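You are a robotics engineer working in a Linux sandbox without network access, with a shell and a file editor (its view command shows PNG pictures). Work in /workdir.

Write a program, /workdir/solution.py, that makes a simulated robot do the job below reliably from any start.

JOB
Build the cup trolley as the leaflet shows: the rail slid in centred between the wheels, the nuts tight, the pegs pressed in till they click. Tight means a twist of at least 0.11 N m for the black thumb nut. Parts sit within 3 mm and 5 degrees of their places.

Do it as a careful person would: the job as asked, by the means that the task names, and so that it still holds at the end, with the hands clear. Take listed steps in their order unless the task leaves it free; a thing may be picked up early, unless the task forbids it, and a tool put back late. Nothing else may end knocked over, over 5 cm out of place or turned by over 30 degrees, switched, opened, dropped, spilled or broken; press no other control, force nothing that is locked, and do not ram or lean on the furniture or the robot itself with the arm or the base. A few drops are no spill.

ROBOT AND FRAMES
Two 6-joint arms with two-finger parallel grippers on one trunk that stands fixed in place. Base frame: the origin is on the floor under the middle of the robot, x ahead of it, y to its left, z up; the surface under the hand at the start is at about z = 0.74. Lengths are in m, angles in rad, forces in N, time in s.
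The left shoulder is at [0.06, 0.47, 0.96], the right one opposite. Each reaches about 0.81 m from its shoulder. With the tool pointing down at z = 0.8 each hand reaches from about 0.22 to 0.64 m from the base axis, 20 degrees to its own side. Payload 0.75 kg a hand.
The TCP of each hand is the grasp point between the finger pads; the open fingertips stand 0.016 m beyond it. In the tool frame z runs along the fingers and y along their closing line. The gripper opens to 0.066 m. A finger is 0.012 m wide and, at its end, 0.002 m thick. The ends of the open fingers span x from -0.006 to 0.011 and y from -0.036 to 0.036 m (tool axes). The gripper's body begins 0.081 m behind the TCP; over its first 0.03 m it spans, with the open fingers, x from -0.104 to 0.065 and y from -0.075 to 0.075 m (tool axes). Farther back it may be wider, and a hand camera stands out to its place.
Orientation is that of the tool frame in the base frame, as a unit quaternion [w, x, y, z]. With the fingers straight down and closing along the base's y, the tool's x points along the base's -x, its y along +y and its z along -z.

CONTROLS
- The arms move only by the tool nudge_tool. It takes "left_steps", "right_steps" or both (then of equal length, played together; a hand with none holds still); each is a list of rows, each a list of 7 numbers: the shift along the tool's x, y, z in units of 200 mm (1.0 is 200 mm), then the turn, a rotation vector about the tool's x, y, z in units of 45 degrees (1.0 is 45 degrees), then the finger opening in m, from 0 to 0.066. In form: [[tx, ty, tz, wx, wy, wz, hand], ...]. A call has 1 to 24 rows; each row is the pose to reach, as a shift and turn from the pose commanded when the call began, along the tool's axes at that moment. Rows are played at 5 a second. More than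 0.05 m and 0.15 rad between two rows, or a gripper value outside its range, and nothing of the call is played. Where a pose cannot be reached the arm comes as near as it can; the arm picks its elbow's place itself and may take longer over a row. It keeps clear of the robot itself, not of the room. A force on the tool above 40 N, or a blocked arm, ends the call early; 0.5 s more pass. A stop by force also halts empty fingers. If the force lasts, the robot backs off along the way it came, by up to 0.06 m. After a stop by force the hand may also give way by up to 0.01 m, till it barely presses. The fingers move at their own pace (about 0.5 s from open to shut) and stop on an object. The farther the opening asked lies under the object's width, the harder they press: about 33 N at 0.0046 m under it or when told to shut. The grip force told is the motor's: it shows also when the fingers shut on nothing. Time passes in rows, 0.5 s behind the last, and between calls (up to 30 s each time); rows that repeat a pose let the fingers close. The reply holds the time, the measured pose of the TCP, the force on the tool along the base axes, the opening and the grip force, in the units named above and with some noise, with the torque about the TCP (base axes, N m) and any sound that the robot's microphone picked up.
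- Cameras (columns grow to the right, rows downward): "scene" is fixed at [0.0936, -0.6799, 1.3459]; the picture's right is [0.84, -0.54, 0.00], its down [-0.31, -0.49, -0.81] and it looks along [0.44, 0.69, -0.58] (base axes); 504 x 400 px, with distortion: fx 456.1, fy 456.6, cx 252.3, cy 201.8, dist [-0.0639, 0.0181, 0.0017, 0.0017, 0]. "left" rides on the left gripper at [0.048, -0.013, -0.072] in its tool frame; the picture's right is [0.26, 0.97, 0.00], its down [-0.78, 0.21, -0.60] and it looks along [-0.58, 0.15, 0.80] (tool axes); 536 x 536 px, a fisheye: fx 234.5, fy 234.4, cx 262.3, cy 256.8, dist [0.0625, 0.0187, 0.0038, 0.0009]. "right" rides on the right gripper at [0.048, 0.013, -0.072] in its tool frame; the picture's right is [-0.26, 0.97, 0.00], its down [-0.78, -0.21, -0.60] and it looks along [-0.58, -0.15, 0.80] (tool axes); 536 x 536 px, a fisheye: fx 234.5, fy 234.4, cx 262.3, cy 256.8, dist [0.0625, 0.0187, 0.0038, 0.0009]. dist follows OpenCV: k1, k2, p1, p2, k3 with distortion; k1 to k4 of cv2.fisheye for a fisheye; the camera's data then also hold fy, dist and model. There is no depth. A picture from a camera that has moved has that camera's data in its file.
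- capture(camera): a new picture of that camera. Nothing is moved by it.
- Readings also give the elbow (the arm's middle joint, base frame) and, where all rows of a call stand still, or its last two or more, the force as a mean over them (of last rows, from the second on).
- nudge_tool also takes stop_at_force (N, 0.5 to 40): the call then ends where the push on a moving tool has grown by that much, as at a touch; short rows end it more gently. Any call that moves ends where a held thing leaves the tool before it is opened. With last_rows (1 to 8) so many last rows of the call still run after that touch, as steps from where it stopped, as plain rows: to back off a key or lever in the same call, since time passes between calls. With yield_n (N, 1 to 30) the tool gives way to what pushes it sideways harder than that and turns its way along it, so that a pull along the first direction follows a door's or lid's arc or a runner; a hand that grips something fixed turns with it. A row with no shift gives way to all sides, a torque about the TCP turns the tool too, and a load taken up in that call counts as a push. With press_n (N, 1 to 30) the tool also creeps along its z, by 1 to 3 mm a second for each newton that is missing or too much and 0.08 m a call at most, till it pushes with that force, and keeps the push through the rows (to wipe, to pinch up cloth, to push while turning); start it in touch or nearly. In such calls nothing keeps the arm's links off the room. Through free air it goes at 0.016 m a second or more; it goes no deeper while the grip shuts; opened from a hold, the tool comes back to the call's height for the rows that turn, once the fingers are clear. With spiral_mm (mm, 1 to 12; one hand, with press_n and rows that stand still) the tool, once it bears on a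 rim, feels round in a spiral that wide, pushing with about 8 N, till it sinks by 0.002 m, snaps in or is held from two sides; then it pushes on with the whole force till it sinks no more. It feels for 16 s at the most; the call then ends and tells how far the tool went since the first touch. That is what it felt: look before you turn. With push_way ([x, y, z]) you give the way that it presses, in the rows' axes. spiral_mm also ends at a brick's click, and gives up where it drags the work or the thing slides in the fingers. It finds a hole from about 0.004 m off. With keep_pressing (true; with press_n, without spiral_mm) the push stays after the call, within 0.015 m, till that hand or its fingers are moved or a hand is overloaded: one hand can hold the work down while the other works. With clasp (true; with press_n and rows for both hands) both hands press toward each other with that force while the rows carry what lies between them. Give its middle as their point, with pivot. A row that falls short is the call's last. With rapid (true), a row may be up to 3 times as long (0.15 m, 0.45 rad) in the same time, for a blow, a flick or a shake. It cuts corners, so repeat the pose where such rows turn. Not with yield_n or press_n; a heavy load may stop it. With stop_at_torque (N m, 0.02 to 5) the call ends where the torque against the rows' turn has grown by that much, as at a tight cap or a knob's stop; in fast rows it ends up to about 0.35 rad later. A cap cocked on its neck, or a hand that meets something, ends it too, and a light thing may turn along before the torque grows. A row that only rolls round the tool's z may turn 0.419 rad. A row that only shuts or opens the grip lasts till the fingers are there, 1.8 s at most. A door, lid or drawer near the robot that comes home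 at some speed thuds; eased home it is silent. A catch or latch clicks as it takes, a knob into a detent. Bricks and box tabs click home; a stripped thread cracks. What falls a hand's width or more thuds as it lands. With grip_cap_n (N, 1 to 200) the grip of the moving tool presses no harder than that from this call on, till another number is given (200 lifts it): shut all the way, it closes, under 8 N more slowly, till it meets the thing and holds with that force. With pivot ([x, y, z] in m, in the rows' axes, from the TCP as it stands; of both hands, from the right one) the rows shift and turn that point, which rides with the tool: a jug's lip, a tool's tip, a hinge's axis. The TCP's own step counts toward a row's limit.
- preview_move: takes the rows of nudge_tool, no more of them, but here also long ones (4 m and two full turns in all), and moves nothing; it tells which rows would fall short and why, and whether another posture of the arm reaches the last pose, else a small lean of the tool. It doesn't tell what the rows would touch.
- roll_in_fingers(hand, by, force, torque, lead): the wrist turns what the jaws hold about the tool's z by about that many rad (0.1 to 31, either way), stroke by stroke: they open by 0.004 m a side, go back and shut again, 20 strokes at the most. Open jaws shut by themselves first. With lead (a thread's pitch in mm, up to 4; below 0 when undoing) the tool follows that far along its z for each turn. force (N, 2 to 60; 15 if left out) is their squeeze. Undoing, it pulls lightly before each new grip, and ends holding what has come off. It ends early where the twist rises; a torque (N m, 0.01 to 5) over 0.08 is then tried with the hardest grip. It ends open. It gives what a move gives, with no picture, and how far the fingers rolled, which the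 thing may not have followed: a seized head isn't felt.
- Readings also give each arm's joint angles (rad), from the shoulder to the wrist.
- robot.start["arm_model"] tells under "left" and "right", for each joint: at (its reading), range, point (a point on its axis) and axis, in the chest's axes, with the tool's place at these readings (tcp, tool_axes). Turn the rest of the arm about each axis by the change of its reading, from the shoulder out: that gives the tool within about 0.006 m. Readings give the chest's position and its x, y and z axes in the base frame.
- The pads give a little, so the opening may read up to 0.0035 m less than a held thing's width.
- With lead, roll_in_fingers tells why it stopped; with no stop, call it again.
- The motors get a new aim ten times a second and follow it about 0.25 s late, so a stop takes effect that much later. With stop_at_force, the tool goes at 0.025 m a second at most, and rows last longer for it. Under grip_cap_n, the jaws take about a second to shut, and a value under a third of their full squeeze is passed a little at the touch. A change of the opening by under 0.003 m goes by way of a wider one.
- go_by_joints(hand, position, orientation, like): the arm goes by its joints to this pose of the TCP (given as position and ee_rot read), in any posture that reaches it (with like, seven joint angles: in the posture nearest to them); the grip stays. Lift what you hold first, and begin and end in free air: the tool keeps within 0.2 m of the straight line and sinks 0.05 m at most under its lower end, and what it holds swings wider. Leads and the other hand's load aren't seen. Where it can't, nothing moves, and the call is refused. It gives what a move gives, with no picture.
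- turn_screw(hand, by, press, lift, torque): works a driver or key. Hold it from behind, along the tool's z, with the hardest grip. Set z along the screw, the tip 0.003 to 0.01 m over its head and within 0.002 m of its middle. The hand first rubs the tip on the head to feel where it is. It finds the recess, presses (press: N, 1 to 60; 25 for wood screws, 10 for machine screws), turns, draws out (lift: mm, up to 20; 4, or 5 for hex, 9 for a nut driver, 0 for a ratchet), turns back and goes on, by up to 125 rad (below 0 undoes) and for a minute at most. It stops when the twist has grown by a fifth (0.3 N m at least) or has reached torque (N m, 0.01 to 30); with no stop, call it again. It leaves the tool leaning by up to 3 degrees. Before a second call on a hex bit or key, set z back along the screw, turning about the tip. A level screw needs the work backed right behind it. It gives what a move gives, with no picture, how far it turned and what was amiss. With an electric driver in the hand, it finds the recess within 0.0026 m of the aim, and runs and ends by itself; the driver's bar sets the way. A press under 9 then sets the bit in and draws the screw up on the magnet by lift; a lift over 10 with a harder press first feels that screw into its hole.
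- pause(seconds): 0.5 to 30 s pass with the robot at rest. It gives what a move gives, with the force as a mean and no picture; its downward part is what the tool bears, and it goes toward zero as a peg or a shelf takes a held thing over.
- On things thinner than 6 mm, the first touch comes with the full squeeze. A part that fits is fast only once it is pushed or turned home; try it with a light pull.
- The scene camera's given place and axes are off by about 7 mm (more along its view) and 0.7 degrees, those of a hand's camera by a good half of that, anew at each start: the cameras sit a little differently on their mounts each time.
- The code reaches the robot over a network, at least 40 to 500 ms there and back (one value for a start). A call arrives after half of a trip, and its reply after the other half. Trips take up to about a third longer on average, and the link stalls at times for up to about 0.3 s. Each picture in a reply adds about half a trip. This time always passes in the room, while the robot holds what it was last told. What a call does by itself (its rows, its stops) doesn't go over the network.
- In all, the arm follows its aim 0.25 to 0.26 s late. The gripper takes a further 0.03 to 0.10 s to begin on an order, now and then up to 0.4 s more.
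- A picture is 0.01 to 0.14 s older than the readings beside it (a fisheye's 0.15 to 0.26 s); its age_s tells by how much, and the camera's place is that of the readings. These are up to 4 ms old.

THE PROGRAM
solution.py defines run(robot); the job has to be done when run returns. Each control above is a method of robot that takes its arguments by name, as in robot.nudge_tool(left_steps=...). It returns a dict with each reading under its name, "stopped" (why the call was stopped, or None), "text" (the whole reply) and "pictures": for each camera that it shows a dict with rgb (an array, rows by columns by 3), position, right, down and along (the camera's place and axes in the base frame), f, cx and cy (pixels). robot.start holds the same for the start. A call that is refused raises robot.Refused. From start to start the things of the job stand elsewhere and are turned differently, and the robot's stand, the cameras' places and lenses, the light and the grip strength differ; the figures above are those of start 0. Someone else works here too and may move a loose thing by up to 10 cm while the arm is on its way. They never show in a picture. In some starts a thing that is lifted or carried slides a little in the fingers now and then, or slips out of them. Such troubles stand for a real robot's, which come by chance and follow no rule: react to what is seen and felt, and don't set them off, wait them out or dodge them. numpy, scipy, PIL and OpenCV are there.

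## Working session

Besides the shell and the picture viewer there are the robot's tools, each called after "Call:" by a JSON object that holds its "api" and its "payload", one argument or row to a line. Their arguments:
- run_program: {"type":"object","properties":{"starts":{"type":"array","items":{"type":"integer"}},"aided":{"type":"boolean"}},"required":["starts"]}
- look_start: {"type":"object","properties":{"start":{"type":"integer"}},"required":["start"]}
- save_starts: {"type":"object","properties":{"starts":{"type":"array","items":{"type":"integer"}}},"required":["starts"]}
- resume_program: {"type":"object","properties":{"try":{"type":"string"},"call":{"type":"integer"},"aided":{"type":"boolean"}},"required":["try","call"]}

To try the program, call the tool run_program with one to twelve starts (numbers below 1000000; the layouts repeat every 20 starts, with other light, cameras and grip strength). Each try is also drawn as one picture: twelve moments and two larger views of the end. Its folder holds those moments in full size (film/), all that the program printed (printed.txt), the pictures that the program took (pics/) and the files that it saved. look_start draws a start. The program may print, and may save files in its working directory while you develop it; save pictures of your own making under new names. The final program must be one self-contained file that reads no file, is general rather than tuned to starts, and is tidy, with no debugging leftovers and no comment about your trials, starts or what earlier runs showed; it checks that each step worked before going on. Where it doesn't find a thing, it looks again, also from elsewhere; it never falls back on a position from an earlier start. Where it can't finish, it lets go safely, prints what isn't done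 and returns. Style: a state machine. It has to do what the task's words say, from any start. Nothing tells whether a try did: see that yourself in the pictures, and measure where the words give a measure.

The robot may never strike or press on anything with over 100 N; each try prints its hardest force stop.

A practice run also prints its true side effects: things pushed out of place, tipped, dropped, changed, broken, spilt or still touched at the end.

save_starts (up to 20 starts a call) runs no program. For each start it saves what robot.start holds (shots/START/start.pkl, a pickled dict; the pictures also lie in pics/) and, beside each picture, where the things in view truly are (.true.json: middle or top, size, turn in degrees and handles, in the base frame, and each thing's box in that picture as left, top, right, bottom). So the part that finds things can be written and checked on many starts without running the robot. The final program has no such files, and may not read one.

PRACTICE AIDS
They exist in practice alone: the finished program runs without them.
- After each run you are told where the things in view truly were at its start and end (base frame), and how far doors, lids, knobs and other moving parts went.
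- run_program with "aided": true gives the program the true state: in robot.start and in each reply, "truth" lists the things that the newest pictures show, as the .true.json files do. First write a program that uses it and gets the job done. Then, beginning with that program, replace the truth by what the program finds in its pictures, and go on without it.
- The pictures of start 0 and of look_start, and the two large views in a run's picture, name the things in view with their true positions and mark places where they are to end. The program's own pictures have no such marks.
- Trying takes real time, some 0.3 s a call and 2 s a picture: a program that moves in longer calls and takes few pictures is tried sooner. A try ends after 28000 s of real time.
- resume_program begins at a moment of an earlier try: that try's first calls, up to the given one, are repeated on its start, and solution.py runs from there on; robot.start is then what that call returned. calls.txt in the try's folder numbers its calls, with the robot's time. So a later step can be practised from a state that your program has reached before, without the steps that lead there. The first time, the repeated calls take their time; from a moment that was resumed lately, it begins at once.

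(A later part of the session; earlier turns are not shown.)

```bash
cd /workdir; cat src/job.py
```

```text
from hands import *


# ---------------------------------------------------------------- the job

STUD_TIP, SHOULDER, DECK_TOP, BOSS_TOP, PIN_TOUCH = MM * np.array([56, 38, 50, 62, 43])
PIN, WHEELBASE = 7 * MM, 112 * MM
PIN_FIT = {"depth": 1.7 * MM, "push": 2.2, "test": 4.5}
PITCH, FREE_RUN, STROKE, TIGHT = 1 * MM, 36.0, 2.8, 0.11
PATIENCE, MOST_STEPS = 7, 150


def leans(part):
    return part.pose[2, 2] < np.cos(8 * DEG)


def lies_flat(part):
    return part.pose[2, 3] < TABLE + 3 * MM and not leans(part)


class Job(Hands):
    """The steps of the leaflet as states; each does one part and names the next state."""

    def __init__(self, robot):
        super().__init__(robot)
        self.state, self.steps = "survey", 0
        self.plate, self.station, self.way = None, None, None
        self.history = []  # dev
        self.troubles, self.loose_nut, self.turned, self.unclicked = [], None, 0.0, 0

    def step(self):
        """Runs the present state; a trouble leads to recovery, and too many without progress to giving up."""
        try:
            self.state, self.steps = getattr(self, self.state)(), self.steps + 1
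        except (Trouble, ValueError, IndexError) as trouble:
            print(f"{self.state}: {trouble}")
            import traceback; isinstance(trouble, Trouble) or print(traceback.format_exc()); self.history.append(self.state)  # dev
            self.troubles.append(self.state)
            self.state = "recover"
        if self.state != "done" and (len(self.troubles) > PATIENCE or self.steps > MOST_STEPS):
            self.state = self.give_up()

    # -- what the steps share

    def reserved(self):
        if self.plate.has("rail"):
            return stand(self.plate.pose, 0.02)
        return np.vstack([stand(self.station, 0.02), lane(self.station, 0.01), track(self.way, 0.01)])

    def free_seats(self, kind, spots):
        taken = self.plate.has(kind)
        return [frame(spot + SEAT[kind] * MM * UP) for spot in spots if all(norm(spot[:2] - T[:2, 3]) > 0.01 for T in taken)]

    def build_in(self, kind, seat):
        self.plate.join(kind, seat)
        self.lost, self.troubles = None, []

    def fetch(self, parts, seat, tilts=TILTS):
        """Picks up the part that is easiest to take to a seat, by way of a stop on the table if it is far or leans."""
        parts = [part for part in parts if not lies_flat(part)] or parts
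        for _ in range(3):
            goal, things = self.plate.pose @ seat, self.things()
            move, part = min(((best_move(part, goal, things, tilts), part) for part in parts), key=lambda o: o[0].cost)
            move = Move(np.inf) if leans(part) else move
            if move.cost > 12:
                cost, first, stopping = min((best_stop(part, goal, things, self.ground, self.reserved(), tilts) + (part,)
                                             for part in parts), key=lambda o: o[0])
                if cost + 4 < move.cost:
                    self.shift(stopping, first)
                    continue
            if np.isfinite(move.cost):
                arm = self.pick(part, move)
                return arm, frame(seat[:3, 3], self.plate.pose[:3, :3].T @ move.goal[:3, :3])
        raise Trouble(f"no way to bring the {parts[0].kind}")

    def over(self, arm, seat, height, base=None):
        """The tool's pose that holds its part over a seat on the trolley or another base, at a height above the table."""
        return (base or self.plate).pose @ raised(seat, height - seat[2, 3]) @ inv(arm.grasp)

    def see(self, arm, base=None):
        """A look at the trolley or another base, which must be about where it was."""
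        base = base or self.plate
        view = self.look(arm, base)
        if view.support.get(base, 0) < 0.4:
            raise Trouble(f"the {base.kind} isn't where it was")
        return view

    def align(self, arm, target, base=None):
        """Looks and corrects till the held part is where it should be, as the trolley stands."""
        for _ in range(3):
            self.see(arm, base)
            off = norm(gap(arm.tool, target())[:2])
            self.body.reach(arm, target())
            if off < 4 * MM:
                break

    def work_in(self, arm, at, rim, radius, swing=0.0, depth=2.5 * MM, push=3.2, test=2.0):
        """Lowers the held part past a rim; while it bears on that, moves it about under a light push. Tells if it sank."""
        def sunk():
            print(f"   sunk {-gap(at(rim), arm.tool)[2] / MM:.1f}", gap(at(rim), arm.tool)[:2] / MM)  # dev
            return gap(at(rim), arm.tool)[2] < -depth

        way = line(arm.tool, at(rim + 3 * MM), 2.5 * MM) + line(at(rim + 3 * MM), at(rim - 2 * MM), 0.8 * MM)
        self.body.press(arm, way + way[-1:] * 3, np.r_[np.zeros(len(way)), np.linspace(test / 3, test, 3)])
        for size in (1, 2):
            if sunk():
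                return True
            way = twisted(wiggled(at(rim - MM), size * radius), (at(rim) @ arm.grasp)[:3, 3], size * swing)
            self.body.press(arm, way + [at(rim - 2 * MM)], [push] * len(way) + [max(push, test)])
        return sunk()

    def enter(self, arm, at, rim, radius, base=None, **options):
        """Works the held part in past a rim; where it doesn't go, lifts it and takes new aim."""
        for _ in range(4):
            if self.work_in(arm, at, rim, radius, **options):
                return
            self.body.go(arm, at(rim + 5 * MM), 0.004)
            self.align(arm, lambda: at(rim + 4 * MM), base)
        raise Trouble(f"the {arm.held.kind} doesn't go in")

    def face_station(self, part):
        """Names that end of a long part its front which points more the station's way."""
        if abs(wrapped(yaw_of(part.pose) - yaw_of(self.station))) > np.pi / 2:
            part.turn_round()
            self.world.add(part, (2 * MM, 2 * MM, 2 * DEG))

    def stands_well(self):
        """Whether the trolley can be built where the plate stands."""
        plate = self.plate
        return station_strain(plate.pose, 0) < station_strain(self.station, 8 * MM) + 5 \
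            and not in_the_way([plate.pose], plate.pose, self.world.parts, 4 * MM)

    def right_way_round(self, view, seat):
        """The deck's seat, turned so that its peg holes lie as a view shows them."""
        return max((seat, seat @ frame(R=rot_z(np.pi))),
                   key=lambda place: Outline(view, Part("deck", self.plate.pose @ place), self.world.parts).support())

    def find_on(self, view, kind, seat, most):
        """Looks for a part on its seat or up to a height over it; gives the support and how far it lies from the seat."""
        fits = []
        for z in np.arange(0, most + MM, 2 * MM):
            part = Part("spacer top" if kind == "spacer" else kind, self.plate.pose @ raised(seat, z))
            support = fit_alone([view], part, self.world.parts, part.pose, np.r_[0.5, 0.5, 2, 1, 1, 1] * MM, (4, 3, 2, 2))
            fits.append((support, gap(self.plate.pose @ seat, part.pose)[:3]))
        return max(fits, key=lambda fit: fit[0] - 150 * norm(fit[1][:2]))

    # -- the states

    def survey(self):
        """Finds every part that isn't built in yet; looks again from elsewhere while one is missing."""
        world, views = self.world, []
        trolley = [self.plate] if self.plate and self.plate.joined else []
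        built = [kind for part in trolley for kind in ["plate"] + [joined for joined, _ in part.joined]]
        wanted = {kind: count - built.count(kind) for kind, count in COUNT.items()}
        for aside in ASIDES:
            views += self.look_round(aside)
            self.ground = survey(world, views, wanted, trolley, self.misses)
            missing = [kind for kind, count in wanted.items() if len(world.of_kind(kind)) < count]
            if not missing:
                break
            print("missing", missing)  # dev
        else:
            self.lost = Part(missing[0], self.plate.pose) if trolley else None
            raise Trouble("can't find the " + ", ".join(missing))
        self.plate = world.of_kind("plate")[0]
        if self.plate.has("rail"):
            return "nuts" if self.plate.has("deck") else "centre_rail"
        if not (trolley and self.stands_well()):
            self.station = choose_station(self.plate, world, self.ground)
            self.way = [self.station]
        return "set_plate"

    def recover(self):
        """Frees the hands after a trouble."""
        for arm in self.arms.values():
            if arm.held:
                self.put_aside(arm)
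            elif arm.tool[2, 3] < TABLE + 0.1:
                self.body.grip(arm, min(max(arm.width + 0.008, 0.029), OPEN), 2)
                self.body.lift(arm, 0.05)
        if self.lost and self.lost is self.plate:
            if not self.plate.joined:
                self.world.remove(self.plate)
            self.lost = None
        return "search" if self.lost else "survey"

    def put_aside(self, arm):
        """Sets down what a hand holds: a peg in its holder, other parts where there is room, failing that where they are."""
        part = arm.held
        if part is self.plate:
            self.leave(arm)
        elif not self.holds(arm, part.kind) or self.troubles[-2:] == ["recover"] * 2:
            self.let_go(arm)
        elif part.kind == "peg" and self.troubles[-1] != "recover":
            self.return_peg(arm)
        else:
            self.body.lift(arm, 0.03, 0.008)
            part.pose = arm.tool @ arm.grasp
            places = [(cost + 20 * norm(place[:2, 3] - part.xy) + strain(arm.hand, place @ inv(arm.grasp)), place)
                      for place, cost in free_places(part, self.things(), self.ground, self.reserved())]
            if not places:
                raise Trouble(f"there is no room for the {part.kind}")
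            self.put(arm, min(places, key=lambda offer: offer[0])[1])

    def search(self):
        """Looks for a lost part round the place where it left the fingers; it may have fallen on its seat."""
        part, plate, self.lost = self.lost, self.plate, None
        broken_off = [state for state in self.troubles if state not in ("recover", "search")][-1]
        if part in self.world.parts:
            self.world.remove(part)
        views = self.look_closely(part.xy, plate)
        support, place = hunt(views, part, self.world.parts), inv(plate.pose) @ part.pose
        print(f"   hunt {part.kind} {support:.2f}", place[:3, 3] / MM, turn_of(place[:3, :3]) / DEG)  # dev
        if support < 0.36 or part.pose[2, 2] < np.cos(50 * DEG):
            return "survey"
        if not self.take_as_seated(part.kind, place, views[0]):
            if lies_flat(part):
                part.pose = on_table(*part.xy, yaw_of(part.pose))
            self.world.add(part, (2 * MM, 2 * MM, 2 * DEG))
        return broken_off

    def take_as_seated(self, kind, place, view):
        """Builds in a part that was found at a place on the trolley, if that is its seat; a nut may be just on its stud."""
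        spots = STUDS if kind in ("spacer", "wheel", "nut") else [place[:3, 3] * (kind == "rail", 0, 0)]
        for seat in self.free_seats(kind, spots):
            off = place[:3, 3] - seat[:3, 3]
            if kind != "peg" and norm(off[:2]) < 3 * MM and -4 * MM < off[2] < (9 if spots is STUDS else 3) * MM \
                    and (kind in ROUND or abs(place[1, 0]) < 0.05 and abs(seat[0, 3]) < 0.05):
                self.build_in(kind, self.right_way_round(view, seat) if kind == "deck" else seat)
                if kind == "nut":
                    arms = sorted(self.arms.values(), key=lambda arm: norm((self.plate.pose @ seat)[:3, 3] - shoulder(arm.hand)))
                    self.loose_nut, self.turned = (arms[0], seat), 0.0
                return True
        return False

    def return_peg(self, arm):
        holder, pegs = self.world.of_kind("holder")[0], self.world.of_kind("peg")
        seats = [frame((x, 0, 0), rot_z(turn)) for x in PEG_ROW for turn in HEADINGS
                 if all(norm(apply(holder.pose, (x, 0, 0))[:2] - peg.xy) > 0.01 for peg in pegs)]
        points = hand_points(opening_for("peg"))
        seat = min(seats, key=lambda seat: stance_cost(arm.hand, [self.over(arm, seat, 0, holder)], points, self.things())[0])
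        at = partial(self.over, arm, seat, base=holder)
        self.travel(arm, at(PIN + 15 * MM))
        self.align(arm, lambda: at(PIN + 4 * MM), holder)
        self.enter(arm, at, PIN, 0.9 * MM, holder, **PIN_FIT)
        self.body.go(arm, at(0), 0.002, free=False)
        self.leave(arm)

    def set_plate(self):
        """Slides the plate to the station; in stages, if no hand can hold it all the way."""
        plate = self.plate
        self.face_station(plate)
        if self.stands_well():
            self.station, self.way = plate.pose, [plate.pose]
            return "spacers"
        way = best_way(plate.pose, self.station, self.world.parts, self.ground, 13 * MM)[1]
        if way is None:
            raise Trouble("the peg holder is in the way")
        self.way, offers = way, []
        if in_the_way(way, self.station, self.world.parts, 13 * MM):
            return "clear"
        for k in range(3):
            stage = way[:len(way) - k * len(way) // 3]
            move = best_move(plate, stage[-1], self.things())
            if move.hand and all(self.arms[move.hand].reaches(T @ move.grasp) for T in stage):
                offers.append((move.cost + (-3 if move.grip == "axle" else 6) * k, move, stage))
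        if not offers:
            raise Trouble("no way to move the plate")
        self.slide(plate, *min(offers, key=lambda offer: offer[0])[1:])
        return "set_plate"

    def clear(self):
        """Moves aside a part that lies where the trolley is to be built."""
        blocking = in_the_way(self.way, self.station, self.world.parts, 13 * MM)
        offers = [best_stop(part, raised(self.station, 0.04), self.things(), self.ground, self.reserved(),
                            TILTS[:1] if part.kind == "nut" else TILTS) + (part,) for part in blocking]
        _, move, part = min(offers, key=lambda offer: offer[0])
        self.shift(part, move)
        return "set_plate"

    def spacers(self):
        return "spacers" if self.slip_on("spacer") else "wheels"

    def wheels(self):
        return "wheels" if self.slip_on("wheel") else "rail"

    def slip_on(self, kind):
        """Puts a spacer or a wheel on the next axle; tells whether there was one."""
        seats = self.free_seats(kind, STUDS)
        if not seats:
            return False
        arm, seat = self.fetch(self.world.of_kind(kind), seats[0])
        at = partial(self.over, arm, seat)
        self.travel(arm, at(STUD_TIP + 12 * MM))
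        self.align(arm, lambda: at(STUD_TIP + 5 * MM))
        self.enter(arm, at, STUD_TIP, 1.3 * MM, push=2.2)
        self.enter(arm, at, SHOULDER, 1.1 * MM, swing=6 * DEG)
        self.body.go(arm, at(seat[2, 3] + 2 * MM), 0.004, free=False)
< truncated lines 299-312 >
...gain if that fails."""
        if self.plate.has("rail"):
            return "centre_rail"
        if not self.stands_well():
            return "survey"
        body, plate, rail = self.body, self.plate, self.world.of_kind("rail")[0]
        self.face_station(rail)
        arm, seat = self.fetch([rail], frame((RAIL_START, 0, SEAT["rail"] * MM)), [self.feed_tilt()])

        def at(front, lift):
            slope = (lift - 0.7 * MM) / (front + WHEELBASE / 2) if front > 0 else 0
            return plate.pose @ frame((front, 0, seat[2, 3] + lift), rot_y(-slope)) @ frame((-0.11, 0, 0)) @ inv(arm.grasp)

        self.travel(arm, at(RAIL_START + 0.11, 15 * MM))
        self.align(arm, lambda: at(RAIL_START + 0.11, 3 * MM))
        try:
            for pair in (-WHEELBASE / 2, WHEELBASE / 2):
                self.pass_wheels(arm, at, pair)
            body.go(arm, at(WHEELBASE / 2 + 13 * MM, 0), 0.003, free=False)
        except Trouble:
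            body.go(arm, at(RAIL_START + 0.11, MM), 0.006, free=False)
            raise
        self.build_in("rail", frame(((inv(plate.pose) @ self.let_go(arm).pose)[0, 3], 0, seat[2, 3])))
        return "centre_rail"

    def pass_wheels(self, arm, at, pair):
        """Brings the rail's front to a pair of wheels from a little above, at other heights if need be, and between them."""
        for lift in MM * np.array([0, 2.5, -2, 4.5, -3.5, 0]):
            self.body.go(arm, at(pair - 15 * MM, lift + 2 * MM), 0.006, free=pair < 0)
            self.align(arm, lambda: at(pair - 14 * MM, lift + 2 * MM))
            before = self.plate.pose  # dev
            fronts = np.arange(-13, 7, 1.2)
            lifts = np.interp(fronts, (-9, -5, 0), (lift + 2 * MM, lift - MM, lift / 2 + 0.5 * MM))
            self.body.follow(arm, [at(pair + front * MM, z) for front, z in zip(fronts, lifts)], free=False)
            self.see(arm)
            front = apply(inv(self.plate.pose) @ arm.held.pose, (0.11, 0, 0))[0]
            print(f"   pair {(front - pair) / MM:.1f}", gap(before, self.plate.pose)[:2] / MM)  # dev
            if front > pair - 3.5 * MM:
                return
        raise Trouble("the rail doesn't go between the wheels")

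    def rail_offset(self, view):
        """How far the rail lies from the middle, by its ends in a view."""
        plate = self.plate
        seat = plate.take_off("rail")
        rail = Part("rail", plate.pose @ seat)
        support = fit_alone([view], rail, [plate], plate.pose, (10 * MM, 0.3 * MM, 0.3 * MM, 1e-4, 1e-4, 1e-4), (12, 8, 5, 3, 2, 2))
        offset = apply(inv(plate.pose), rail.pose[:3, 3])[0]
        plate.join("rail", frame((offset, 0, seat[2, 3])))
        print(f"   rail {support:.2f} {offset / MM:.1f}")  # dev
        return offset

    def centre_rail(self):
        """Takes the rail by its end and moves it to the middle."""
        body, plate, arm, tilt = self.body, self.plate, self.use("right"), self.feed_tilt()

        def at(offset):
            return grasp_pose("rail", apply(plate.pose, (offset - 0.098, 0, SEAT["rail"] * MM)), yaw_of(plate.pose), tilt)

        body.retrack(arm)
        self.travel(arm, raised(at(plate.has("rail")[0][0, 3]), 0.035), opening_for("rail"))
        for near_enough in MM * np.array([1.3, 1.3, 1.5, 1.8, 2, 2]):
            offset = self.rail_offset(self.see(arm))
            if abs(offset) < near_enough:
                return "pad" if len(plate.has("nut")) == len(STUDS) else "deck"
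            body.go(arm, at(offset), 0.007)
            body.reach(arm, at(offset))
            body.grip(arm, 0, 2)
            start, shift = arm.tool, -offset - np.sign(offset) * 0.7 * MM
            body.go(arm, nudged(start, np.r_[shift * plate.pose[:3, 0], 0, 0, 0]), 0.004, free=False)
            offset += gap(start, arm.tool)[:3] @ plate.pose[:3, 0]
            plate.join("rail", frame((offset, 0, plate.take_off("rail")[2, 3])))
            body.grip(arm, opening_for("rail"), 2)
            body.lift(arm, 0.035)
        raise Trouble("the rail doesn't stay in the middle")

    def vantage(self, arm, view, T):
        """The pose beside T from which the camera sees most of the trolley past the held part."""
        offers = []
        for far in (0.065, 0.085):
            for way in np.arange(12) * 30 * DEG:
                aside = nudged(T, np.r_[rot_z(way)[:, 0] * far, 0, 0, 0])
                view.pose, arm.held.pose = aside @ arm.calibration.mount, aside @ arm.grasp
                outline = Outline(view, self.plate, self.world.parts + [arm.held])
                if len(outline.P) > 20 and np.isfinite(strain(arm.hand, aside)):
                    W = apply(self.plate.pose, outline.P)
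                    g = view.pull(W, outline.project()[1])
                    J = np.c_[g[:, :2], np.cross(W - self.plate.pose[:3, 3], g)[:, 2] / 0.06]
                    offers.append((far * np.trace(np.linalg.inv(J.T @ J + np.eye(3))), aside))
        return min(offers, key=lambda offer: offer[0])[1]

    def deck(self):
        """Lowers the deck onto the studs, aiming by a view from aside, as it hides them from above."""
        body, plate = self.body, self.plate
        if plate.has("deck"):
            return "nuts"
        arm, seat = self.fetch(self.world.of_kind("deck"), frame(SEAT["deck"] * MM * UP))
        at = partial(self.over, arm, seat)
        view = self.look(arm)
        self.travel(arm, self.vantage(arm, view, at(STUD_TIP + 12 * MM)))
        for _ in range(5):
            self.see(arm)
            body.go(arm, at(STUD_TIP + 7 * MM), 0.012)
            self.look(arm)
            body.reach(arm, at(STUD_TIP + 4 * MM))
            if self.work_in(arm, at, STUD_TIP, 1.5 * MM, 1 * DEG):
                body.go(arm, at(SHOULDER), 0.002, free=False)
                print("   down", gap(at(SHOULDER), arm.tool)[:3] / MM)  # dev
            self.look(arm)
            if arm.held.pose[2, 3] < TABLE + SHOULDER + 6 * MM:
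                break
            body.go(arm, at(STUD_TIP + 12 * MM), 0.006)
            body.go(arm, self.vantage(arm, view, at(STUD_TIP + 12 * MM)), 0.012)
        else:
            raise Trouble("the deck doesn't go onto the studs")
        self.let_go(arm)
        plate.join("deck", seat)
        view = self.look(arm, plate)
        plate.take_off("deck")
        support, off = self.find_on(view, "deck", seat, 4 * MM)
        print(f"   deck {support:.2f}", off / MM)  # dev
        if support < 0.5 or off[2] > 3 * MM:
            raise Trouble("the deck doesn't lie on its seat")
        self.build_in("deck", self.right_way_round(view, seat))
        return "nuts"

    def nuts(self):
        """Sets a nut on the next stud and gives it a first turn."""
        if self.loose_nut:
            return "tighten"
        seats = self.free_seats("nut", STUDS)
        if not seats:
            return "pad" if self.plate.has("pad") else "centre_rail"
        arm, seat = self.fetch(self.world.of_kind("nut"), seats[0], TILTS[:1])

        def at(height, twist):
            turn = arm.calibration.reading(self.over(arm, seat, height))[5] - twist
            return self.over(arm, seat @ frame(R=rot_z(turn)), height)

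        self.travel(arm, at(STUD_TIP + 12 * MM, 0.3 - STROKE))
        self.align(arm, lambda: at(STUD_TIP + 4 * MM, 0.1 - STROKE))
        twists = np.arange(0.2 - STROKE, STROKE - 0.1, 0.13)
        depths = 1.3 * np.arange(len(twists)) - 3.5
        self.body.press(arm, [at(STUD_TIP - MM * min(depth, 2), twist) for depth, twist in zip(depths, twists)],
                        2.2 * ramp(depths, 2, 5))
        arm.held, self.loose_nut, self.turned = None, (arm, seat), twists[-1] - twists[0]
        self.plate.join("nut", raised(seat, 5 * MM))
        return "tighten"

    def tighten(self):
        """Screws the loose nut down stroke by stroke, near its seat in short steps, till it resists three fresh grips."""
        if not self.loose_nut:
            return "nuts"
        body, plate, (arm, seat), firm = self.body, self.plate, self.loose_nut, 0

        def at(height):
            T = grasp_pose("nut", apply(plate.pose, (seat[0, 3], seat[1, 3], height - MM)), 0, 0)
            return T @ frame(R=rot_z(-STROKE - arm.calibration.reading(T)[5]))

        if norm(gap(arm.tool, at(STUD_TIP))[:3]) > 0.015:
            body.retrack(self.use(arm.hand))
            self.travel(arm, at(STUD_TIP + 0.02), 0.029)
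        for _ in range(20):
            body.grip(arm, 0.029)
            if firm == 3:
                body.lift(arm, 0.04)
                self.loose_nut, self.troubles = None, []
                return "nuts"
            body.roll(arm, -STROKE)
            view = self.see(arm)
            plate.take_off("nut")
            support, off = self.find_on(view, "nut", seat, 6 * MM)
            print(f"   nut {support:.2f}", off / MM, gap(arm.tool, at(seat[2, 3] + off[2]))[:3] / MM, end=" ")  # dev
            if support < 0.4:
                self.loose_nut, self.lost = None, Part("nut", plate.pose @ seat)
                raise Trouble("the nut isn't on its stud")
            plate.join("nut", raised(seat, off[2] * (not firm)))
            body.reach(arm, at(seat[2, 3] + off[2]), 0.7 * MM, 1.5 * MM, 3)
            body.grip(arm, 0)
            if self.holds(arm, "nut"):
                if off[2] > 4.8 * MM:
                    body.press(arm, [arm.tool], [2.2])
                free = min(FREE_RUN - self.turned, 2 * np.pi * (off[2] - 0.8 * MM) / PITCH)
                firm += self.turn_nut(arm, free) and (off[2] < 1.6 * MM or self.turned > FREE_RUN)
                self.turned += arm.q[5] + STROKE
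                print(f"turned {self.turned:.1f}", end="")  # dev
            print()  # dev
        raise Trouble("the nut doesn't get tight")

    def turn_nut(self, arm, free):
        """One stroke, fast as far as the nut surely runs free; tells whether it ended at a twist that is tight."""
        if free > 0.5:
            self.body.roll(arm, min(STROKE, arm.aim[5] + free), rest=0)
            print(f"[{free:.1f}] {arm.twist:.2f}", end=" ")  # dev
        while arm.aim[5] < STROKE - 0.01 and self.holds(arm, "nut"):
            self.body.roll(arm, min(STROKE, arm.aim[5] + 0.35), rest=0)
            print(f"{arm.twist:.2f}", end=" ")  # dev
            if arm.twist > TIGHT + 0.01:
                return True
        return False

    def pad(self):
        """Sets the cork pad over the deck's boss."""
        if self.plate.has("pad"):
            return "pegs"
        arm, seat = self.fetch(self.world.of_kind("pad"), frame(SEAT["pad"] * MM * UP))
        at = partial(self.over, arm, seat)
        self.travel(arm, at(BOSS_TOP + 15 * MM))
        self.align(arm, lambda: at(BOSS_TOP + 5 * MM))
        self.enter(arm, at, BOSS_TOP, 1.5 * MM)
        self.body.go(arm, at(DECK_TOP - 2 * MM), 0.002, free=False)
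        print("   down", gap(at(DECK_TOP), arm.tool)[:3] / MM)  # dev
        if gap(at(DECK_TOP), arm.tool)[2] > 2 * MM:
            self.body.press(arm, wiggled(at(DECK_TOP), MM), 5)
        self.let_go(arm)
        support, off = self.find_on(self.see(arm), "pad", seat, 12 * MM)
        print(f"   pad {support:.2f}", off / MM)  # dev
        if support < 0.45 or off[2] > 3 * MM:
            raise Trouble("the pad doesn't lie on the deck")
        self.build_in("pad", seat)
        return "pegs"

    def pegs(self):
        """Stands a peg in the next hole and presses it in."""
        body, plate = self.body, self.plate
        seats = self.free_seats("peg", PEG_HOLES @ plate.has("deck")[0][:3, :3].T)
        if not seats:
            return "finish"
        arm, seat = self.fetch(self.world.of_kind("peg"), seats[0])
        at = partial(self.over, arm, seat)
        self.travel(arm, at(PIN_TOUCH + 15 * MM))
        body.clicked = False
        for _ in range(4):
            self.align(arm, lambda: at(PIN_TOUCH + 4 * MM))
            self.enter(arm, at, PIN_TOUCH, 0.9 * MM, **PIN_FIT)
            if self.press_home(arm, at):
                break
            body.go(arm, at(PIN_TOUCH + 5 * MM), 0.004)
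        else:
            raise Trouble("the peg doesn't find its hole")
        body.go(arm, at(seat[2, 3]), free=False)
        self.let_go(arm)
        self.build_in("peg", seat)
        if not body.clicked:
            self.unclicked += 1
        view = self.see(arm)  # dev
        plate.take_off("peg")  # dev
        print("   lean", self.lean_of([view], seat))  # dev
        plate.join("peg", seat)  # dev
        return "pegs"

    def press_home(self, arm, at):
        """Sets the held peg upright and presses it, ever harder, till it clicks; tells whether it is in its hole."""
        body = self.body
        if not body.clicked:
            self.see(arm)
        for force in range(4, 25, 2):
            if body.clicked:
                break
            aim = at(gap(at(0), arm.tool)[2] - 2 * MM)
            way = [aim] * 2 if force < 16 else wiggled(aim, 0.5 * MM)
            body.press(arm, way, [force - 1] + [force] * (len(way) - 1))
            print("   press", force, gap(at(0), arm.tool)[:3] / MM)  # dev
            if force > 5 and gap(at(PIN_TOUCH), arm.tool)[2] > -2 * MM and not body.clicked:
                return False
        return True

    def lean_of(self, views, seat):  # dev
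        mouth = self.plate.pose @ frame((seat[0, 3], seat[1, 3], DECK_TOP))  # dev
        peg, fits = Part("peg", mouth), []  # dev
        for lean in bench_grid((-9, -9), (10, 10), 4.5).reshape(-1, 2) * DEG:  # dev
            peg.pose = mouth @ frame(R=spin(np.r_[lean, 0])) @ frame((0, 0, seat[2, 3] - DECK_TOP))  # dev
            support = fit_alone(views, peg, self.world.parts, peg.pose @ frame((0, 0, DECK_TOP - seat[2, 3])), (0.3 * MM, 0.3 * MM, 0.3 * MM, 5 * DEG, 5 * DEG, 1e-4), (5, 3, 2))  # dev
            fits.append((round(support, 2), np.cross(UP, peg.pose[:3, 2])[:2] / DEG))  # dev
        return max(fits, key=lambda fit: fit[0])  # dev

    def finish(self):
        """Takes the hands clear."""
        for arm in self.arms.values():
            self.park(arm)
        print(f"not done: {self.unclicked} of the pegs didn't click" if self.unclicked else "the trolley is built")
        return "done"

    def give_up(self):
        """Lets go safely, and tells what isn't done."""
        for arm in self.arms.values():
            for release in (self.put_aside, self.let_go):
                with suppress(Trouble):
                    if arm.held:
                        release(arm)
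            with suppress(Trouble):
                self.body.grip(arm, max(arm.opening, 0.029), 2)
                self.park(arm)
        left = [f"{COUNT[kind] - built} x {kind}" for kind in SEAT
                for built in [len(self.plate.has(kind)) if self.plate else 0] if built < COUNT[kind]]
        print("not done:", ", ".join(left + ["tightening a nut"] * bool(self.loose_nut)) or "taking the hands clear")
        return "done"


def run(robot):
    job = Job(robot)
    while job.state != "done":
        job.step()
```

```bash
cd /workdir; sed -n 296,315p src/job.py; cat src/plan.py
```

```text
        self.enter(arm, at, STUD_TIP, 1.3 * MM, push=2.2)
        self.enter(arm, at, SHOULDER, 1.1 * MM, swing=6 * DEG)
        self.body.go(arm, at(seat[2, 3] + 2 * MM), 0.004, free=False)
        print("   down", gap(at(seat[2, 3]), arm.tool)[:3] / MM)  # dev
        self.let_go(arm)
        support, off = self.find_on(self.see(arm), kind, seat, 8 * MM)
        print(f"   seat {support:.2f}", off / MM)  # dev
        if support < 0.55 or off[2] > 3 * MM:
            raise Trouble(f"the {kind} isn't on its seat")
        self.build_in(kind, seat)
        return True

    def feed_tilt(self):
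        return min(TILTS[:4], key=lambda tilt: [feed_strain(self.plate.pose, tilt, margin) for margin in (6 * MM, 0)])

    def rail(self):
        """Slides the rail in till it lies in both pairs of wheels; draws it out again if that fails."""
        if self.plate.has("rail"):
            return "centre_rail"
        if not self.stands_well():
from motion import *


# ---------------------------------------------------------------- where the hand may stand

REACH = 0.592
TILTS = np.array([0, 10, 18, 25, 31, 37, 43, 48]) * DEG
HEADINGS = np.arange(24) * 15 * DEG
GRIPS = {  # in mm: width, room on each side, height of the pinch, its depth in the fingers, lowest place of the tips
    "plate": (57.9, 4, 47, 7, 40), "axle": (9.7, 9, 25, 10, 14),
    "spacer": (16.6, 7, 5, 3.5, 1.5), "wheel": (36, 6, 8, 5, 1.5),
    "rail": (20, 7, 11, 8, 2), "deck": (39.4, 8, 18, 6, 11.5), "nut": (20, 7, 8.5, 5.5, 2),
    "pad": (55.6, 5.2, 10, 7, 2.5), "peg": (12, 4, 32, 8, 20)}


def opening_for(kind):
    return min(OPEN, (GRIPS[kind][0] + 2 * GRIPS[kind][1]) * MM)


def grasp_pose(kind, p, heading, tilt):
    """The tool's pose for pinching a part above the point p of its base."""
    _, _, height, depth, lowest = GRIPS[kind]
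    height = max(height, lowest + 6 * np.sin(tilt) + depth * np.cos(tilt))
    across = 0 if kind == "nut" and tilt == 0 else 3.5
    return pointing(p + height * MM * UP, heading, tilt) @ frame(-MM * np.array([across, 0, 16 - depth]))


def hand_points(opening):
    """Points on the underside of the hand, in the tool's frame."""
    cuts = np.array([(16, -5, 11, 0, 3), (0, -7, 13, 0, 10), (-20, -14, 17, 2, 19), (-40, -21, 25, 4, 25), (-60, -26, 28, 6, 25)])
    cuts = np.r_[cuts, (cuts[1:] + cuts[:-1]) / 2]
    finger = MM * np.array([(x, y, z) for z, x0, x1, y0, y1 in cuts for x in (x0, (x0 + x1) / 2, x1) for y in (y0, y1)])
    body = [(x, y, -81) for x in np.linspace(-104, 65, 15) for y in np.linspace(-75, 75, 13)]
    body += [(x, y, z) for x in (-104, 70) for y in np.linspace(-75, 75, 5) for z in (-115, -160)]
    body += [(x, y, -66) for x in (40, 52, 64) for y in (-24, -8, 8, 24)]
    return np.vstack(both_fingers(finger, opening) + [MM * np.array(body)])


def underside(part):
    """Points on the underside of a part, in its own frame."""
    P = np.c_[bench_grid((-0.12, -0.056), (0.121, 0.057), 8 * MM).reshape(-1, 2), np.zeros(31 * 15)]
    return P[part.shape.distance(P) < 4 * MM]


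def clearances(P, things):
    """For each of several sets of points, how near it comes to each thing."""
    low, high = P.reshape(-1, 3).min(0)[:2], P.reshape(-1, 3).max(0)[:2]
    near = [thing for thing in things if not isinstance(thing, Part)
            or norm(thing.xy - np.clip(thing.xy, low, high)) < thing.radius + 0.02]
    return np.array([thing.distance(P).min(-1) for thing in near])


def strain(hand, T):
    """How awkward a pose is for an arm; infinite if it is out of reach."""
    q, stretch = inverse(hand, T), norm(wrist(hand, T))
    if not 0.2 < stretch < REACH or q[1] > 67 * DEG or not 10 * DEG < q[4] < 105 * DEG or abs(q[5]) > 140 * DEG:
        return np.inf
    return 2 * ramp(stretch, 0.56, REACH) ** 2 + 3 * ramp(q[1], 64.5 * DEG, 67 * DEG) ** 2 + 0.25 * q[5] ** 2 + 0.5 * q[3] ** 2


def stance_cost(hand, poses, points, things):
    """The cost of each of some poses of the tool, by reach, tilt and the room round the hand."""
    costs = np.array([max(strain(hand, T), strain(hand, raised(T, 0.07)))
                      + 2.5 * (np.arccos(np.clip(-T[2, 2], -1, 1)) / (30 * DEG)) ** 2 for T in poses])
    able = np.flatnonzero(np.isfinite(costs))
    if len(able):
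        P = np.array([apply(poses[k], points) for k in able])
        room = clearances(P, things)
        costs[able] += np.sum(4 * ramp(room, 12 * MM, 0) ** 2 + 30 * ramp(room, 1 * MM, -4 * MM), 0)
        costs[able[(room[-1] < -2 * MM) | (P[..., 2].min(1) < TABLE - MM)]] = np.inf
    return costs


def stance_costs(hand, kind, base, things, tilts=TILTS, headings=HEADINGS):
    """The cost of pinching a part that has a pose, for each tilt and heading of the tool in the part's frame."""
    poses = [base @ grasp_pose(kind, np.zeros(3), heading, tilt) for tilt in tilts for heading in headings]
    return stance_cost(hand, poses, hand_points(opening_for(kind)), things).reshape(len(tilts), len(headings))


Move = namedtuple("Move", "cost hand grip grasp goal", defaults=[None] * 4)


def holds(part):
    """The grips, spots and headings for pinching a part; the plate across the two studs at one end, or by one axle."""
    if part.kind == "plate":
        return [("plate", spot * (1, 0, 0), HEADINGS[::12]) for spot in STUDS[::2]] + [
            ("axle", spot, HEADINGS) for spot in STUDS if not part.has("wheel")]
    if part.kind == "rail":
        return [("rail", np.array([-RAIL_GRIP, 0, 0]), HEADINGS[:1])]
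    return [(part.kind, np.zeros(3), HEADINGS)]


def best_move(part, goal, things, tilts=TILTS):
    """The easiest way for one hand to pick a part up and take it to a pose; the ground is the last of the things."""
    best, others = Move(np.inf), [thing for thing in things if thing is not part]
    for hand in SIDE:
        for grip, spot, headings in holds(part):
            start = stance_costs(hand, grip, part.pose @ frame(spot), others, tilts, headings) + 25 * (grip == "axle")
            for end in [goal, goal @ frame(R=rot_z(np.pi))][:1 + (part.kind == "deck")]:
                if start.min() >= best.cost:
                    break
                finish = stance_costs(hand, grip, end @ frame(spot), others, tilts, headings)
                costs = start + (finish.min(1, keepdims=True) if part.kind in ROUND else finish)
                i, j = np.unravel_index(costs.argmin(), costs.shape)
                if part.kind in ROUND:
                    end = end @ frame(R=rot_z(headings[finish[i].argmin()] - headings[j]))
                if costs[i, j] < best.cost:
                    best = Move(costs[i, j], hand, grip, grasp_pose(grip, spot, headings[j], tilts[i]), end)
    return best


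def free_places(part, things, ground, reserved):
    """Poses on the table where a part would have room, away from reserved points."""
    xy = bench_grid((0.26, -0.36), (0.6, 0.33), 0.02).reshape(-1, 2)
    yaw = yaw_of(part.pose)
    P = at_height(xy, 0)[:, None] + underside(part)[::1 if part.kind in ROUND else 3] @ rot_z(yaw).T
    room = np.min([thing.distance(P).min(1) for thing in things if thing is not part], 0)
    room = np.minimum(room, ground.cells(ground.inside, P[..., :2]).min(1) - 0.01)
    if len(reserved):
        room = np.minimum(room, cKDTree(reserved[:, :2]).query(P[..., :2])[0].min(1) + 0.01)
    return [(on_table(*p, yaw), 4 * ramp(d, 0.04, 0.02)) for p, d in zip(xy, room) if d > 0.02]


def best_stop(part, goal, things, ground, reserved, tilts=TILTS):
    """A move to a free place from which the part is easy to take on to its goal, and the cost of both moves."""
    others, offers = [thing for thing in things if thing is not part], []
    giver = min(SIDE, key=lambda hand: min(stance_costs(hand, grip, part.pose @ frame(spot), others, TILTS, headings).min()
                                           for grip, spot, headings in holds(part)))
    takers = [hand for hand in SIDE if np.isfinite(stance_costs(hand, part.kind, goal, [ground], tilts).min())]
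    for place, cost in free_places(part, things, ground, reserved):
        far = {hand: norm(place[:2, 3] - shoulder(hand)[:2]) for hand in SIDE}
        reach = 8 * ramp(min((far[hand] for hand in takers), default=1), 0.52, 0.62) + 12 * ramp(far[giver], 0.58, 0.72) ** 2
        offers.append((cost + reach + 6 * norm(place[:2, 3] - part.xy), cost, place))
    best, tried = (np.inf, Move(np.inf)), []
    for _, cost, place in sorted(offers, key=lambda offer: offer[0]):
        if len(tried) < (5 if best[0] < 20 else 25) and all(norm(place[:2, 3] - xy) > 0.035 for xy in tried):
            tried.append(place[:2, 3])
            first = best_move(part, place, things)
            if first.cost + cost < best[0]:
                cost += first.cost + best_move(Part(part.kind, place), goal, others, tilts).cost
                best = (cost, first) if cost < best[0] else best
    return best


def way_over(A, B, hand, points, things, margin, step):
    """Poses from A to B: straight up, across as low as is safe, and straight down."""
    start, end = inverse(hand, A), inverse(hand, B)
    n = 2 + int(max(norm(B[:3, 3] - A[:3, 3]) / step, np.abs(end - start).max() / (3.5 * step)))
    across = [frame(p, forward(hand, q)[:3, :3]) for p, q in zip(np.linspace(A[:3, 3], B[:3, 3], n), np.linspace(start, end, n))]
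    for height in np.arange(min(A[2, 3], B[2, 3]), TABLE + 0.3, 0.01):
        level = [raised(T, max(0, height - T[2, 3])) for T in across]
        P = np.array([apply(T, points) for T in level])
        P = np.vstack([P, (P[1:] + P[:-1]) / 2])
        if min(clearances(P, things).min(), P[..., 2].min() - TABLE) > margin:
            break
    return line(A, level[0], step) + level[1:] + line(level[-1], B, step)


# ---------------------------------------------------------------- where the trolley is built

CHEST = 0.185
RAIL_GRIP, RAIL_START = 42 * MM, -0.197
BOTHER = {"holder": np.inf, "deck": 25, "rail": 25, "pad": 3, "nut": 3, "spacer": 3, "wheel": 3}


def zone(pose, x0, x1, half):
    """Points on the table that fill a strip along a pose's x."""
    xy = bench_grid((x0, -half), (x1 + MM, half + MM), half / round(half / 0.008)).reshape(-1, 2)
    return apply(pose, np.c_[xy, np.zeros(len(xy))])


def stand(station, margin):
    """The table under the finished trolley."""
    return np.vstack([zone(station, -0.076 - margin, 0.076 + margin, 0.05 + margin),
                      zone(station, -0.11 - margin, 0.11 + margin, 0.01 + margin)])


def lane(station, margin):
    """The table under the rail as it comes in."""
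    return zone(station, RAIL_START - 0.11 - margin, -0.08, 0.02 + margin)


def slide_way(start, station, bend=0.0):
    """The plate's poses as it slides to the station, turning as little as may be; the way may be bent to one side."""
    turn = wrapped(yaw_of(station) - yaw_of(start), np.pi)
    way = line(start, on_table(*station[:2, 3], yaw_of(start) + turn), 0.012 / (1 + abs(bend)), 0.1)
    aside = np.r_[bend * np.cross(UP, gap(start, station)[:3]), 0, 0, 0]
    return [nudged(T, aside * np.sin(np.pi * k / len(way))) for k, T in enumerate(way, 1)]


def track(way, margin):
    """The table over which the plate slides."""
    under = zone(frame(), -0.075 - margin, 0.075 + margin, 0.042 + margin)
    return np.vstack([apply(T, under) for T in way])


def in_the_way(way, station, parts, margin):
    """The parts that lie on the plate's way or where the trolley is to stand, or would be left where the rail comes in."""
    taken, feed = np.vstack([stand(station, margin), track(way, 0.7 * margin)]), lane(station, margin)

    def lies_on(part, P):
        P = P[norm(P[:, :2] - part.xy) < part.radius]
        return len(P) and part.distance(P).min() < 0

    return [part for part in parts if part.kind in BOTHER
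            and (lies_on(part, taken) or part.kind not in ("spacer", "wheel", "rail") and lies_on(part, feed))]


def best_way(start, station, parts, ground, margin):
    """The plate's way to a station for which least has to be moved aside; before it, its cost."""
    def bother(way):
        return sum(BOTHER[part.kind] for part in in_the_way(way, station, parts, margin))

    least, best = bother([station]), (np.inf, None)
    for bend in (0, 0.1, -0.1, 0.2, -0.2, 0.35, -0.35):
        cost, way = 20 * abs(bend), slide_way(start, station, bend)
        if cost + least < best[0] and (not bend or ground.cells(ground.inside, track(way, 0)[:, :2]).min() > 4 * MM):
            best = min(best, (cost + bother(way), way), key=lambda offer: offer[0])
    return best


def lean_costs(hand, P, margin, most):
    """What it costs to tilt the tool so far that it reaches points."""
    far = norm(P[:, :2] - shoulder(hand)[:2]) + margin
    lean = np.arcsin(ramp(far, 0.582, 0.782))
    return np.where(lean <= most, 0.6 * ramp(far, 0.555, 0.582) + 2 * (lean / (30 * DEG)) ** 2, np.inf)


def station_strain(station, margin):
    """How hard the work is at a station: wheels and rail come from the right, deck, nuts and pegs from the left."""
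    studs, around = apply(station, STUDS), apply(station, np.r_[PEG_HOLES, -PEG_HOLES])
    wheels = np.minimum(lean_costs("right", studs, margin, 34 * DEG), 3.5 + lean_costs("left", studs, margin, 30 * DEG))
    nuts = np.minimum(lean_costs("left", studs, margin, 0), 4 + lean_costs("right", studs, margin, 0))
    pegs = np.minimum(lean_costs("left", around, margin, 25 * DEG), 3 + lean_costs("right", around, margin, 25 * DEG))
    deck = min(lean_costs("left", station[None, :3, 3], margin, 25 * DEG)[0], 25)
    cost = 2 * wheels.sum() + deck + nuts.sum() + pegs.sum()
    if not np.isfinite(cost) or lane(station, margin)[:, 0].min() < CHEST + 2 * margin:
        return np.inf
    return cost + min(feed_strain(station, tilt, margin) for tilt in TILTS[:4])


def feed_strain(station, tilt, margin):
    """How hard it is for the right arm to bring the rail in with a tilt of the tool."""
    return 4 * (tilt / (30 * DEG)) ** 2 + max(
        strain("right", grasp_pose("rail", apply(station, (x, 0, 0.019)), yaw_of(station), tilt))
        for x in (RAIL_START - RAIL_GRIP, -0.08 + 2.5 * margin))


def choose_station(plate, world, ground):
    """The place for the plate that makes the work easiest."""
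    places = [on_table(x, y, yaw) for x in np.arange(0.30, 0.49, 0.01) for y in np.arange(-0.17, 0.19, 0.01)
              for yaw in np.arange(40, 151, 10) * DEG]
    best = (np.inf, None)
    for cost, place in sorted(((station_strain(place, 8 * MM), place) for place in places), key=lambda offer: offer[0]):
        inside = ground.cells(ground.inside, zone(place, -0.076, 0.076, 0.05)[:, :2]).min()
        cost += 6 * ramp(inside, 0.05, 0.015) ** 2
        if cost < best[0] and inside > 0.012 and ground.distance(lane(place, 0.015)).min() > 0:
            cost += best_way(plate.pose, place, world.parts, ground, 16 * MM)[0]
            cost += sum(3 * ramp(peg.distance(stand(place, 0)).min(), 0.05, 0.015) for peg in world.of_kind("peg"))
            best = min(best, (cost, place), key=lambda offer: offer[0])
    if best[1] is None:
        raise Trouble("there is no room to build the trolley")
    return best[1]
```

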